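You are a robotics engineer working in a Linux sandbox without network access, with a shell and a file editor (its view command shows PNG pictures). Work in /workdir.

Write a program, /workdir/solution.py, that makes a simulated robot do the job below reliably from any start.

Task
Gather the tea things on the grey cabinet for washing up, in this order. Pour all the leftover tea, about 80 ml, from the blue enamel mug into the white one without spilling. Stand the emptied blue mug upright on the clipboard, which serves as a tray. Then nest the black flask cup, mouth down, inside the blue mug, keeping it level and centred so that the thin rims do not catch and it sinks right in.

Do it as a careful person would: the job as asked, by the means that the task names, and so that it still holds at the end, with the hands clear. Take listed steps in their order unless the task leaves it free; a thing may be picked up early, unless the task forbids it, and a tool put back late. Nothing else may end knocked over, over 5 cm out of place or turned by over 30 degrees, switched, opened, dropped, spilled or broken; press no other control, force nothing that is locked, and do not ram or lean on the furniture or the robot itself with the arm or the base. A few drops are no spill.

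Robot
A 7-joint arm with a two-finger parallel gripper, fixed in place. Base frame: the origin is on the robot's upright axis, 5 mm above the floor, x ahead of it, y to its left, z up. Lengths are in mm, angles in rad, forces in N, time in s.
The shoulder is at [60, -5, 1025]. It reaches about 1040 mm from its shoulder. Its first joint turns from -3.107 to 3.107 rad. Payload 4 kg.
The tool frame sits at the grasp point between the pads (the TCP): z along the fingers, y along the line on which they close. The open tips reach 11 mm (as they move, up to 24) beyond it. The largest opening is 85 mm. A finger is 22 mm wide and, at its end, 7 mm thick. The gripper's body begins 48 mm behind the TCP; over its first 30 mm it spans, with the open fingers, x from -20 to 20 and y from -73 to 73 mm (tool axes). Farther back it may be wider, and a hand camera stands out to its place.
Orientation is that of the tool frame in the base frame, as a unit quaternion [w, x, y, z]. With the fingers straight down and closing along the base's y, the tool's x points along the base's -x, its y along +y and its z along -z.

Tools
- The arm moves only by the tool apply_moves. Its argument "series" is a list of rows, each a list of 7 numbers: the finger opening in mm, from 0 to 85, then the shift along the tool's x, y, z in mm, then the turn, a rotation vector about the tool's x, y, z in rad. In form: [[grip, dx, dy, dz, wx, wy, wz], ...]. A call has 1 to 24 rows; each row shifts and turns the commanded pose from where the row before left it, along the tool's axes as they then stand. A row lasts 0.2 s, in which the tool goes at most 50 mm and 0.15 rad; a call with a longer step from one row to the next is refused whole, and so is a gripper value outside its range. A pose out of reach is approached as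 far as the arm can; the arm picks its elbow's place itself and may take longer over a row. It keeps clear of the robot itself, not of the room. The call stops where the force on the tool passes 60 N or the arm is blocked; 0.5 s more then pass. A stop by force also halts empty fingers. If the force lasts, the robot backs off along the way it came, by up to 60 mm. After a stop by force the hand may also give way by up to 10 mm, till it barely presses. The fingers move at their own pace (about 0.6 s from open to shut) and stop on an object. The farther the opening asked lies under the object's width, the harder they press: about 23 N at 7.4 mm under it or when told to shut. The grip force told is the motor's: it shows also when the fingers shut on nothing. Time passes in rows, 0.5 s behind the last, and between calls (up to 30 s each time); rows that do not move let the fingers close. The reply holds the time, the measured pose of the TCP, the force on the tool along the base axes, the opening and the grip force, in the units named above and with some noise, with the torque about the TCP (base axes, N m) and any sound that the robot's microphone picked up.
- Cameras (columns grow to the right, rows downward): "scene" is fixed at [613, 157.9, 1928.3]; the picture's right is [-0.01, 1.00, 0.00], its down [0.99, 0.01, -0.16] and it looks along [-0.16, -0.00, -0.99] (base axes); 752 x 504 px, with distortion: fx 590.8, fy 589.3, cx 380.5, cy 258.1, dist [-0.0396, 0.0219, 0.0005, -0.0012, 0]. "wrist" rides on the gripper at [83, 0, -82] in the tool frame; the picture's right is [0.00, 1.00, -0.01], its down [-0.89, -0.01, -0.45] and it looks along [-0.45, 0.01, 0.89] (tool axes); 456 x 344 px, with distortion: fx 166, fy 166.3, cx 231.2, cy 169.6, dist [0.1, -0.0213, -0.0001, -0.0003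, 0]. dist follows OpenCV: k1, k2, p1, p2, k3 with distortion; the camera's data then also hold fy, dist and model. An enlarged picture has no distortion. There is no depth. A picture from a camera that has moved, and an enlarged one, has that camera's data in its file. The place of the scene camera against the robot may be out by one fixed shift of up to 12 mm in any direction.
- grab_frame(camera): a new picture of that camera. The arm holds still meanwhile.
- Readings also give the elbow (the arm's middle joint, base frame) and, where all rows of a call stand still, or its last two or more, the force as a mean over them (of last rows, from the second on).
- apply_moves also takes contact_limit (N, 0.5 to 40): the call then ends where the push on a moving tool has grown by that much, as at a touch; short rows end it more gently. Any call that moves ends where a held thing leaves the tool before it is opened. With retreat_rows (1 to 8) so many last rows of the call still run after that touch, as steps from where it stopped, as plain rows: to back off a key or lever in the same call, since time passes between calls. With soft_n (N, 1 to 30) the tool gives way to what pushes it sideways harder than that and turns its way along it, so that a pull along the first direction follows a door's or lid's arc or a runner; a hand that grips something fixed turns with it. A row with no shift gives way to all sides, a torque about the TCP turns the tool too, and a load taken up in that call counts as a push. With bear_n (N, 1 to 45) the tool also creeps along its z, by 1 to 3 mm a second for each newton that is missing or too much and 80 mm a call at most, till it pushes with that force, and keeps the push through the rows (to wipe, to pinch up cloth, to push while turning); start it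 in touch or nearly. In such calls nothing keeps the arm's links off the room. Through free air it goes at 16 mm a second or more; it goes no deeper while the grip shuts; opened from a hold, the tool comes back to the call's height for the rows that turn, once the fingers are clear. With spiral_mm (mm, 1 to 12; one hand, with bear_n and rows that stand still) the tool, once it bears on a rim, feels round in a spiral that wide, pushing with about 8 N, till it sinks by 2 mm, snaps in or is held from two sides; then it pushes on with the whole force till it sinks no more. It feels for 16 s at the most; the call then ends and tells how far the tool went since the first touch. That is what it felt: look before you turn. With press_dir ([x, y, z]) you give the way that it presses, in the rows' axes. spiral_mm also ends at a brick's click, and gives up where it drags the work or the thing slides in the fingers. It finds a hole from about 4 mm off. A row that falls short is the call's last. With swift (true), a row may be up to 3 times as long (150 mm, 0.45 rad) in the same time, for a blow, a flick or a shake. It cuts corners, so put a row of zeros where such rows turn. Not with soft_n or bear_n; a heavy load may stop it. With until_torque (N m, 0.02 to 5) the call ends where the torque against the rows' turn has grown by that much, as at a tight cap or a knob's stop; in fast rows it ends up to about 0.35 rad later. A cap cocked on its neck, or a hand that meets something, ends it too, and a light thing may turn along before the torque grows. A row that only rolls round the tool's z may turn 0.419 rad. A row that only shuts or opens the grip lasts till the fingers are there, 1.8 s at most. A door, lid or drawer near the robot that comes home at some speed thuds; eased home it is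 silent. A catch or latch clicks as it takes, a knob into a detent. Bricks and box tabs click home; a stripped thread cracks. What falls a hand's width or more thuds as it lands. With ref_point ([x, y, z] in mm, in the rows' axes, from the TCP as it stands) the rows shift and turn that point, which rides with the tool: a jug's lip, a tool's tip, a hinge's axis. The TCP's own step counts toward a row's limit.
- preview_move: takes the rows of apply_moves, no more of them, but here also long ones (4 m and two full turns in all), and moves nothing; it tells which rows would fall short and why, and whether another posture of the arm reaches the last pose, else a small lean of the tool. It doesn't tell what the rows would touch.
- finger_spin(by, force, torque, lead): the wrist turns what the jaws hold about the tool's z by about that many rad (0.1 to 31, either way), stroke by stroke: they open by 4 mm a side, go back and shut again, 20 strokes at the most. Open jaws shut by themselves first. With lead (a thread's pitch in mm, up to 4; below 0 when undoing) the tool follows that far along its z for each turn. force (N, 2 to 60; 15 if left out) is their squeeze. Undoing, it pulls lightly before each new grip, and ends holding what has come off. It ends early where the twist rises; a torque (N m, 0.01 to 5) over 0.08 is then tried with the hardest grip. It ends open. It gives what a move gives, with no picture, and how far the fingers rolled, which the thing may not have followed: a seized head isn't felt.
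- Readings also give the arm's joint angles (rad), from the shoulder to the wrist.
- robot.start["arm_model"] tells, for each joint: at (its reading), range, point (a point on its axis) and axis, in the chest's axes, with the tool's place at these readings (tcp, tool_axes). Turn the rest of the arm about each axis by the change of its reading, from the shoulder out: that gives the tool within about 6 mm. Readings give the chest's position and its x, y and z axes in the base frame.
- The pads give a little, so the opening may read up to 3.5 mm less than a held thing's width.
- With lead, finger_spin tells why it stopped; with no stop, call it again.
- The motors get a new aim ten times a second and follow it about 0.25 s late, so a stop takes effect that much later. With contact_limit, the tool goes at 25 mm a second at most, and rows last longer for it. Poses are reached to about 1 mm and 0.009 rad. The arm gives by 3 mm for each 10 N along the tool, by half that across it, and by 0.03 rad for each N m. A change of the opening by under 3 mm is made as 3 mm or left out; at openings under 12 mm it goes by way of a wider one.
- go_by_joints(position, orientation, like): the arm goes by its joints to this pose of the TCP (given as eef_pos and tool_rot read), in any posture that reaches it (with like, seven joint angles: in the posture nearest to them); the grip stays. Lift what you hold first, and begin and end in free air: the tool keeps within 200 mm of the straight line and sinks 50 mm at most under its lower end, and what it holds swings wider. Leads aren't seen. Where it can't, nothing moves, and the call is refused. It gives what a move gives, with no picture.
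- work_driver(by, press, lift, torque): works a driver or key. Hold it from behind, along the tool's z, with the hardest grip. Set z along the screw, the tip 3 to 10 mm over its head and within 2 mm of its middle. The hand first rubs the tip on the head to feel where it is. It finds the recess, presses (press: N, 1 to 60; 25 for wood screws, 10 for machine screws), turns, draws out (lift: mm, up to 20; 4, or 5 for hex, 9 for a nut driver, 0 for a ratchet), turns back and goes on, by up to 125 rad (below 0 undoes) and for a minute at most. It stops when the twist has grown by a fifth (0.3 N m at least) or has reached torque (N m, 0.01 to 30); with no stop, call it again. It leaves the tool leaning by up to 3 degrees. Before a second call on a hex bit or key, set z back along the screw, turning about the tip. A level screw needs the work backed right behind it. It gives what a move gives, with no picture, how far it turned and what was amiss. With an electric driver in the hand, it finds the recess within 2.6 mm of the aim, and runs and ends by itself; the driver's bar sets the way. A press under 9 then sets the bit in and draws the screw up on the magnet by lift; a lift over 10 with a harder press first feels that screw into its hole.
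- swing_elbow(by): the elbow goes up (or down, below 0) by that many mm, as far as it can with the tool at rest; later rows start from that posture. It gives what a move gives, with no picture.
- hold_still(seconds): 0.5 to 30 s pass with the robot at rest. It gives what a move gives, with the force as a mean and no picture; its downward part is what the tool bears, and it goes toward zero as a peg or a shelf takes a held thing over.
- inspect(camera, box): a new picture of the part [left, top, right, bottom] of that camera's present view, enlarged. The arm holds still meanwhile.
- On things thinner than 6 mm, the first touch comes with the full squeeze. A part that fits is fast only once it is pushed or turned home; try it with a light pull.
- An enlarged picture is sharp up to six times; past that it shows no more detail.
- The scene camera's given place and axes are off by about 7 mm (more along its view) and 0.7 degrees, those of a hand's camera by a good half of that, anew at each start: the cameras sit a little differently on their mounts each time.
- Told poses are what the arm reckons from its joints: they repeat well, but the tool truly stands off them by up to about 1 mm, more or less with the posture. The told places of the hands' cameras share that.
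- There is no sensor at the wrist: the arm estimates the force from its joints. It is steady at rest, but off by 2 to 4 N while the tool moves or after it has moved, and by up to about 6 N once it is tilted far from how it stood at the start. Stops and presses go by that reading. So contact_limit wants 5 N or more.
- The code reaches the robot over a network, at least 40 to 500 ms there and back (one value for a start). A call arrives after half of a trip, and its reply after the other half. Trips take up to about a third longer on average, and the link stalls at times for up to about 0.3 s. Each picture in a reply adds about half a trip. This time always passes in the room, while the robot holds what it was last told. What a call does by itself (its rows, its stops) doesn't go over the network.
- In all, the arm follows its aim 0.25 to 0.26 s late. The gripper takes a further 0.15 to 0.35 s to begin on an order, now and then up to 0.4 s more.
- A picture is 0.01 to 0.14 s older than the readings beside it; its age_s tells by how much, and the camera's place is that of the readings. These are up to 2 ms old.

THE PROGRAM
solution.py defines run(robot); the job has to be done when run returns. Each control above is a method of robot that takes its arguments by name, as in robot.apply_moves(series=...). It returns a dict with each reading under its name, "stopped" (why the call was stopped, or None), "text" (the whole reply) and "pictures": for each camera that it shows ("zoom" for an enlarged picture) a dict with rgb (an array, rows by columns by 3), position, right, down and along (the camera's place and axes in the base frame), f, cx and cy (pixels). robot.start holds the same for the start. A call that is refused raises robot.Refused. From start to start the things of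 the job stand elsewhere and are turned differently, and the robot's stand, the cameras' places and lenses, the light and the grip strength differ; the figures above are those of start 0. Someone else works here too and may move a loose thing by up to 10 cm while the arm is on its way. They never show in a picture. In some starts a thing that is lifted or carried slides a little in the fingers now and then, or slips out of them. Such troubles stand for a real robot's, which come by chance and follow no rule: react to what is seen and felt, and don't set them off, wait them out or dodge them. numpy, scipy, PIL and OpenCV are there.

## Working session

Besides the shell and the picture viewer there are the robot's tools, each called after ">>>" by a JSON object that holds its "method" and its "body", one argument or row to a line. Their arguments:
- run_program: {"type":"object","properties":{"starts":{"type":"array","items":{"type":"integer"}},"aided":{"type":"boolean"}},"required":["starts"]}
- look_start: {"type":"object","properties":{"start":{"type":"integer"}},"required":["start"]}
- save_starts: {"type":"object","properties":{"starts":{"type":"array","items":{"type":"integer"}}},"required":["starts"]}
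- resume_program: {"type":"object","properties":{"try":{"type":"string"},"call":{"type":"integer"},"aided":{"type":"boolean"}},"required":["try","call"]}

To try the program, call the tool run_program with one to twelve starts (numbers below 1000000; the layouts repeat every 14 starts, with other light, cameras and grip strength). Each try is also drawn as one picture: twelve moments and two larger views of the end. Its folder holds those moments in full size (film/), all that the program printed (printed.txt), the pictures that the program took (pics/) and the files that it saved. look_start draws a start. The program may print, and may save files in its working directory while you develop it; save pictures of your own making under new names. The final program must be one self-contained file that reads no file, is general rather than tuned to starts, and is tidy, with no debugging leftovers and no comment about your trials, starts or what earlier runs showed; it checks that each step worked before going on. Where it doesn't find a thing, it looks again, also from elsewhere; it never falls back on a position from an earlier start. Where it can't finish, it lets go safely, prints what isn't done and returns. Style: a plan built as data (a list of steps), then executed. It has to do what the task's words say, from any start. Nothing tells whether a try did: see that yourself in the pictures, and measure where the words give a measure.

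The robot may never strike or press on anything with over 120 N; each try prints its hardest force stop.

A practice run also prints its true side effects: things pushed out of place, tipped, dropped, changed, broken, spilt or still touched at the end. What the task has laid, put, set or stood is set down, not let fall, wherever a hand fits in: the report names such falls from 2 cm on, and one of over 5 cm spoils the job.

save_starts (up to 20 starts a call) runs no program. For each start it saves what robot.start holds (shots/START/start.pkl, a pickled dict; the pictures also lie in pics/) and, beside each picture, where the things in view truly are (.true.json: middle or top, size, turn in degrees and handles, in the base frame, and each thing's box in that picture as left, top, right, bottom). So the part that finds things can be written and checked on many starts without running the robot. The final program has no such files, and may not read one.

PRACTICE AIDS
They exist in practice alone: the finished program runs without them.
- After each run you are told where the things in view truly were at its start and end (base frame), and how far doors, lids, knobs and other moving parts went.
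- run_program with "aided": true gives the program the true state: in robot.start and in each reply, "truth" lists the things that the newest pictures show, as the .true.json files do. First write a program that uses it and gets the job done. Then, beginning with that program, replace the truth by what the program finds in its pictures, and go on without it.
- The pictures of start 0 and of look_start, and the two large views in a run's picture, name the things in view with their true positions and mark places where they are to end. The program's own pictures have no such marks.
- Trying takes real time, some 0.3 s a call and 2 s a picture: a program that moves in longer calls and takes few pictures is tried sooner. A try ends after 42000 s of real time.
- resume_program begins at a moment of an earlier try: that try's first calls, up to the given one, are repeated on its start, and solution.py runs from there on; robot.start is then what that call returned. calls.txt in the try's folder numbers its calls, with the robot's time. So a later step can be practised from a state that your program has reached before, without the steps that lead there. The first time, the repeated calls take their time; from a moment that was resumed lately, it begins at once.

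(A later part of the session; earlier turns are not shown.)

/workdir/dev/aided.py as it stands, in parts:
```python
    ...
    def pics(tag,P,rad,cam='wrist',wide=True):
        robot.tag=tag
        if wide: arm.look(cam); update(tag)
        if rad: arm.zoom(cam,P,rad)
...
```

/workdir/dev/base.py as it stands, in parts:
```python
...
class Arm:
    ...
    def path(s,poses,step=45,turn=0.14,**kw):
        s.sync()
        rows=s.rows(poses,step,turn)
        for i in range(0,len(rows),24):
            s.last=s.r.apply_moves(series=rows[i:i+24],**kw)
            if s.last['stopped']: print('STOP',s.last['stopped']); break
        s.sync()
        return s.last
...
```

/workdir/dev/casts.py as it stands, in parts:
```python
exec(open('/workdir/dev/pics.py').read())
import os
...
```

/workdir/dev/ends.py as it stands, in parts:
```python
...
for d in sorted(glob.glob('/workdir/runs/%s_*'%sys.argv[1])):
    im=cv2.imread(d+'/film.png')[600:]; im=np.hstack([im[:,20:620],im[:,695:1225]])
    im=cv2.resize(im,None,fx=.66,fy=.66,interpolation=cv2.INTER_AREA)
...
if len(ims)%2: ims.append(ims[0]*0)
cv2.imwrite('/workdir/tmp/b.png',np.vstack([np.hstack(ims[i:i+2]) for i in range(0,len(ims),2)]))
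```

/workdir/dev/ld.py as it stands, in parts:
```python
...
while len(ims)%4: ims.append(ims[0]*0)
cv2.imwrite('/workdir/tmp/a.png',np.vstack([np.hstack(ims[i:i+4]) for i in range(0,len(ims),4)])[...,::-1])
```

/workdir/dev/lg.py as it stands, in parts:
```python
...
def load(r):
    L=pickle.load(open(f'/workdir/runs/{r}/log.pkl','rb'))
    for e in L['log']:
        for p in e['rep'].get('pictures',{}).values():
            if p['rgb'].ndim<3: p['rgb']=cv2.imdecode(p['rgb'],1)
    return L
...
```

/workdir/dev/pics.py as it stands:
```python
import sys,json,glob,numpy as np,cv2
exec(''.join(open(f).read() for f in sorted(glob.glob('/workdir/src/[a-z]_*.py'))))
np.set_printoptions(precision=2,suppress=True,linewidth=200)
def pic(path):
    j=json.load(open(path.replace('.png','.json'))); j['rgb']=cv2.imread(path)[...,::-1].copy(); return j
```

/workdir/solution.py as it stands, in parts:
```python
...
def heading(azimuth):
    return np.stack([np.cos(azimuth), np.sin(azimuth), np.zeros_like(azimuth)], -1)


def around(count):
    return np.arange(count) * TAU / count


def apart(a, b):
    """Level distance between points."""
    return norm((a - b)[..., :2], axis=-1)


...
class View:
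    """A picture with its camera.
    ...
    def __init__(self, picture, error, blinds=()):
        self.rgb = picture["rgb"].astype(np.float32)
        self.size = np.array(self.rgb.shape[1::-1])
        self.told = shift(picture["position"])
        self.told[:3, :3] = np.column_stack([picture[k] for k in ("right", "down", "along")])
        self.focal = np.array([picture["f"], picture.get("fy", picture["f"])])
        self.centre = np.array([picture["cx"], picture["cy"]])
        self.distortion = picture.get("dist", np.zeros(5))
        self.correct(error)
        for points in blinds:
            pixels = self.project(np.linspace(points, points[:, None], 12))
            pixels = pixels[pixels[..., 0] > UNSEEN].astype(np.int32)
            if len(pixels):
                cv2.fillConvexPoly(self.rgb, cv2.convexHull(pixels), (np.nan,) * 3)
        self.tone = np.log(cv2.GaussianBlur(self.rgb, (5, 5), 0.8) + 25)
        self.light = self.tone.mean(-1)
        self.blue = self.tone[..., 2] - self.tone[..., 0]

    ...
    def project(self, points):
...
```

```bash
cd /workdir && python3 - <<'EOF'
import cv2,glob,numpy as np,json,os
exec(open('/workdir/dev/pics.py').read())
ends={82:(565,-10,935),83:(378,441,947),84:(457,386,940),85:(494,350,945),86:(335,394,944),87:(304,344,953),88:(302,397,941),89:(485,504,935),90:(373,342,943),91:(414,388,938),92:(473,382,940),93:(400,442,942),94:(535,26,934),95:(428,441,942)}
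tiles=[]
for d in sorted(glob.glob('runs/02[78]_*')):
    n=int(d.split('start')[1]); rim=np.add(ends[n],[0,0,40.])
    im=cv2.imread(d+'/film.png')[600:]; a=cv2.resize(im[:,20:620],(330,220),interpolation=cv2.INTER_AREA)
    good=[]
    for f in sorted(glob.glob(d+'/pics/*_zoom.png')):
        j=json.load(open(f[:-3]+'json')); e=np.array(j['position'])
        if e[2]<1300 and apart(e,rim)<60 and e[2]-rim[2]>135: good.append(f)
    def crop(f):
        v=View(pic(f),np.zeros(6)); p=v.project(rim+56*heading(around(12))); c=(p.min(0)+p.max(0))/2; s=int(np.ptp(p,axis=0).max())
        return cv2.resize(np.clip(cv2.getRectSubPix(cv2.imread(f),(s,s),tuple(map(float,c)))*1.4,0,255).astype(np.uint8),(220,220))
    t=np.hstack([a,crop(good[0]),crop(good[-1])]); cv2.putText(t,str(n),(5,25),0,.9,(0,0,255),2); tiles.append(t)
cv2.imwrite('tmp/b.png',np.vstack([np.hstack(tiles[i:i+2]) for i in range(0,14,2)]))
fs=sorted(glob.glob('runs/028_start89/pics/*.png')); ims=[]
for f in fs:
    k=int(os.path.basename(f)[:3])
    if 26<=k<=46:
        im=cv2.resize(cv2.imread(f),(380,270)); j=json.load(open(f[:-3]+'json')); cv2.putText(im,os.path.basename(f)[:-4]+str(np.round(j['position']).astype(int)),(3,15),0,.5,(0,255,255)); ims.append(im)
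while len(ims)%4: ims.append(ims[0]*0)
cv2.imwrite('tmp/a.png',np.vstack([np.hstack(ims[i:i+4]) for i in range(0,len(ims),4)]))
EOF
md5sum solution.py runs/028_start95/solution.py
```

```text
c24f4b1b7c0c15adb697b63de358ceb8  solution.py
c24f4b1b7c0c15adb697b63de358ceb8  runs/028_start95/solution.py
```

View /workdir/tmp/b.png

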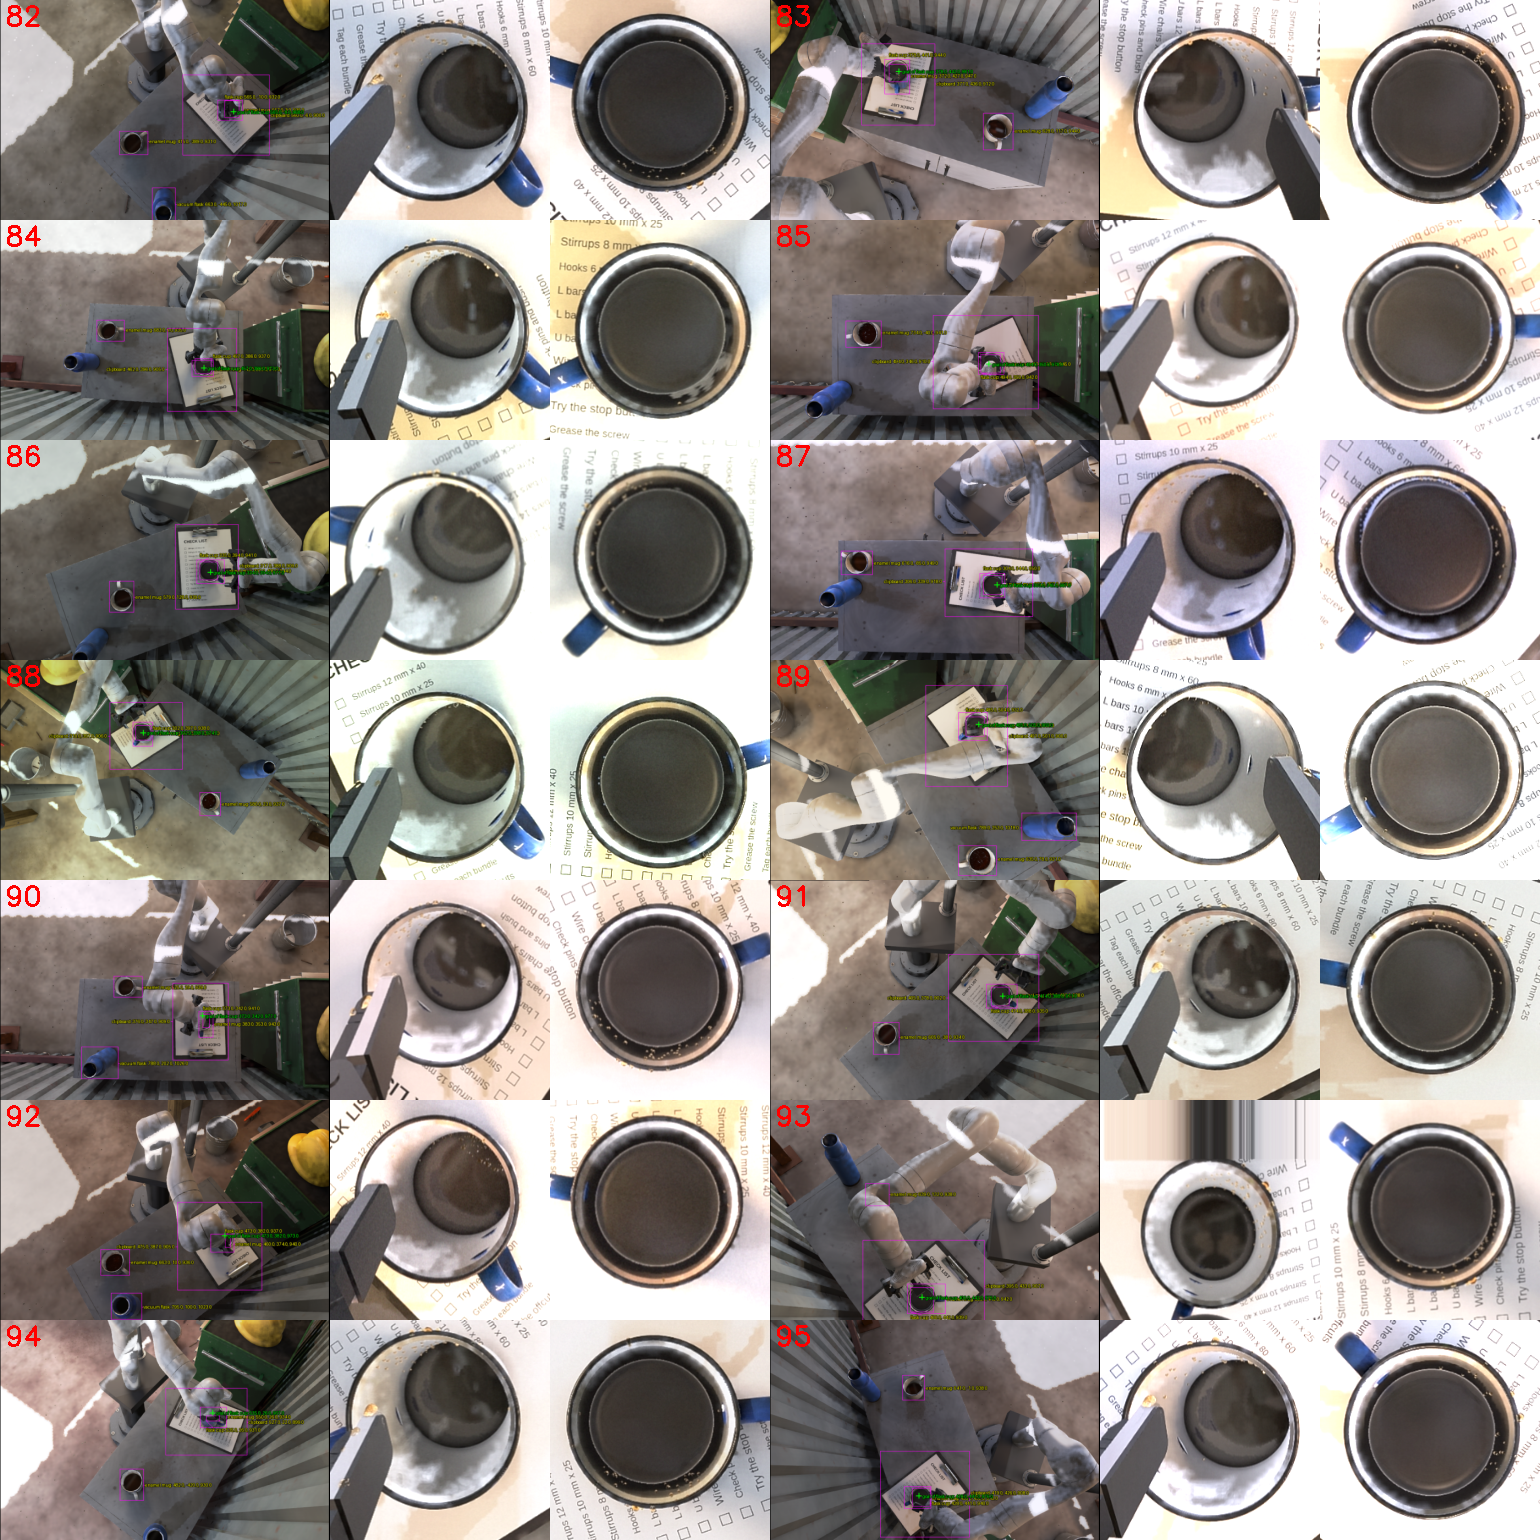

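View /workdir/tmp/a.png

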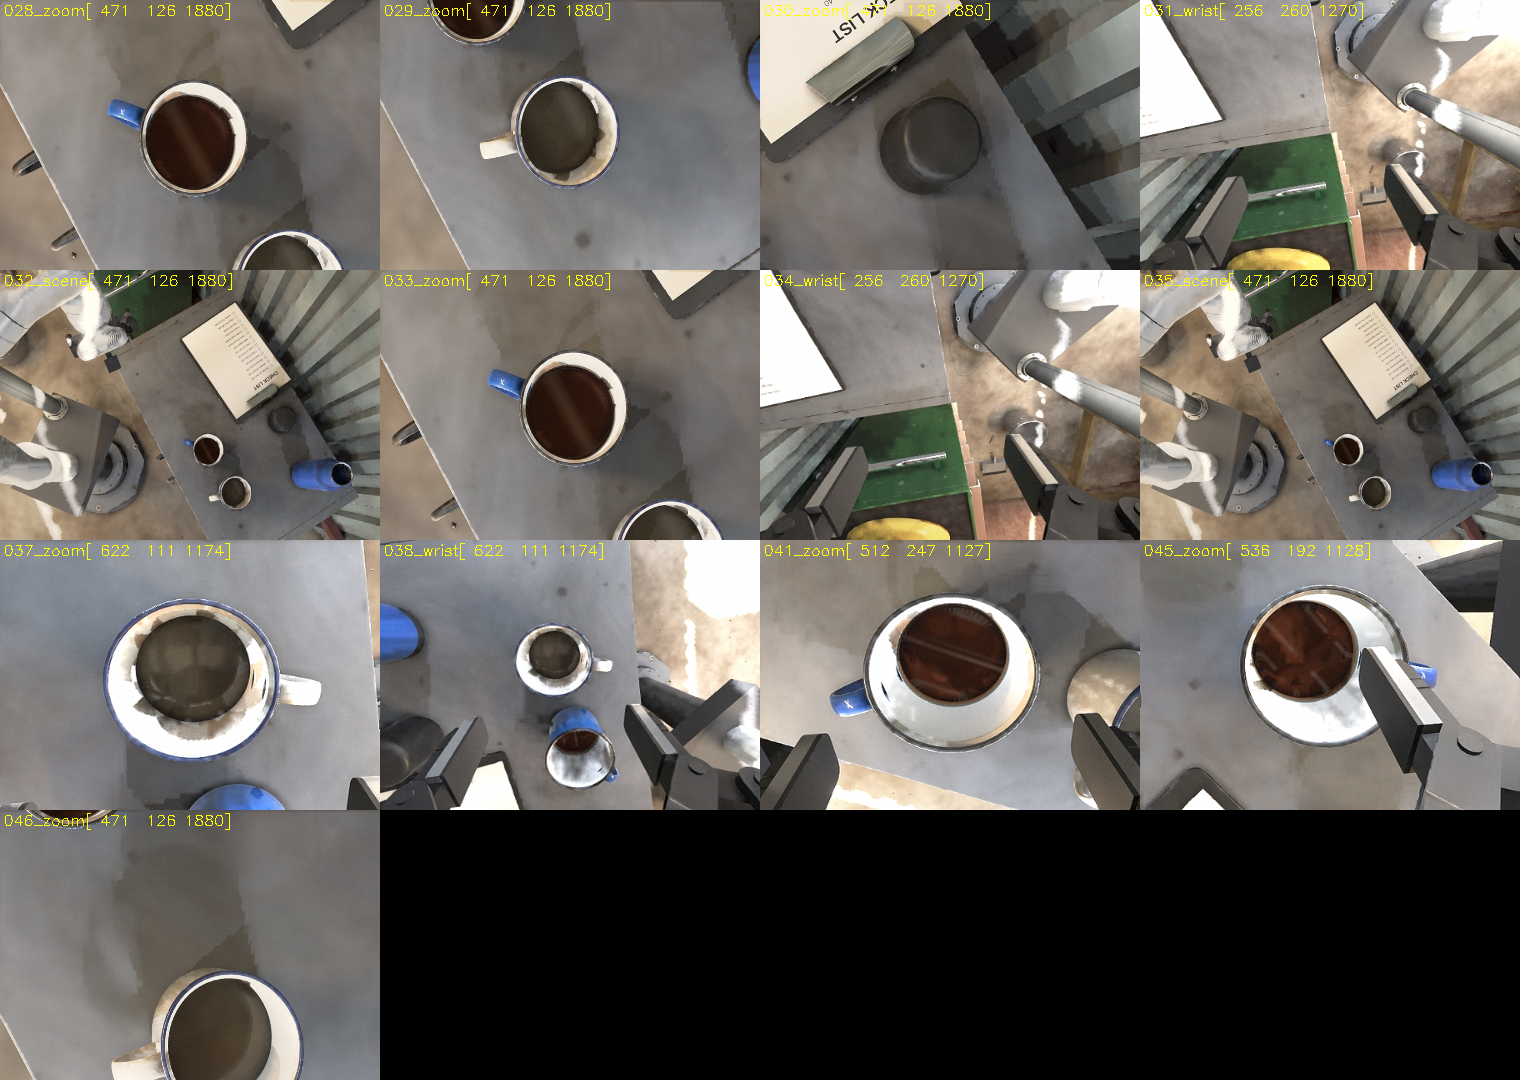

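View /workdir/runs/028_start93/film.png

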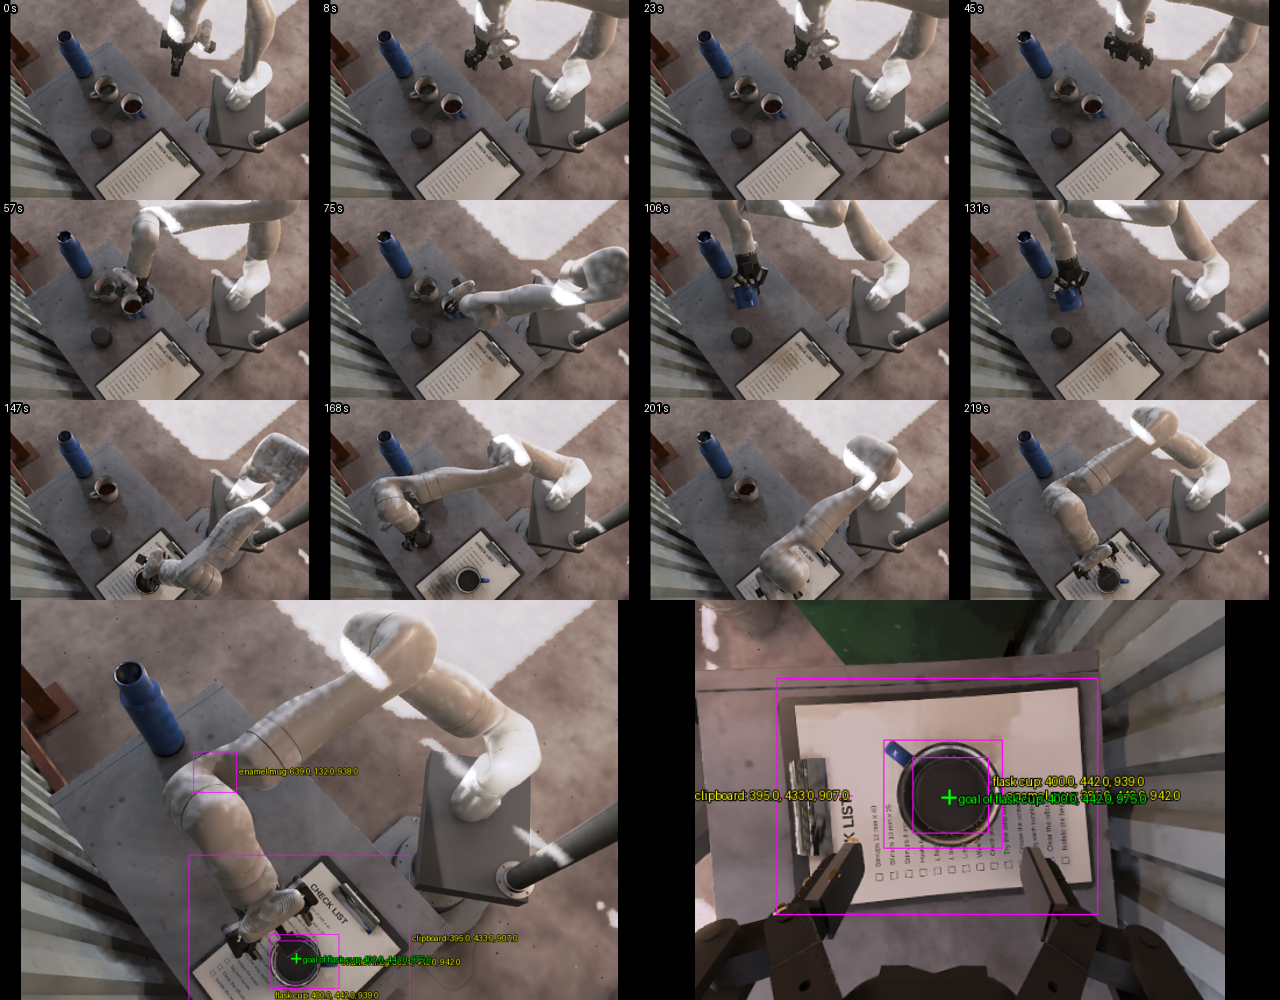

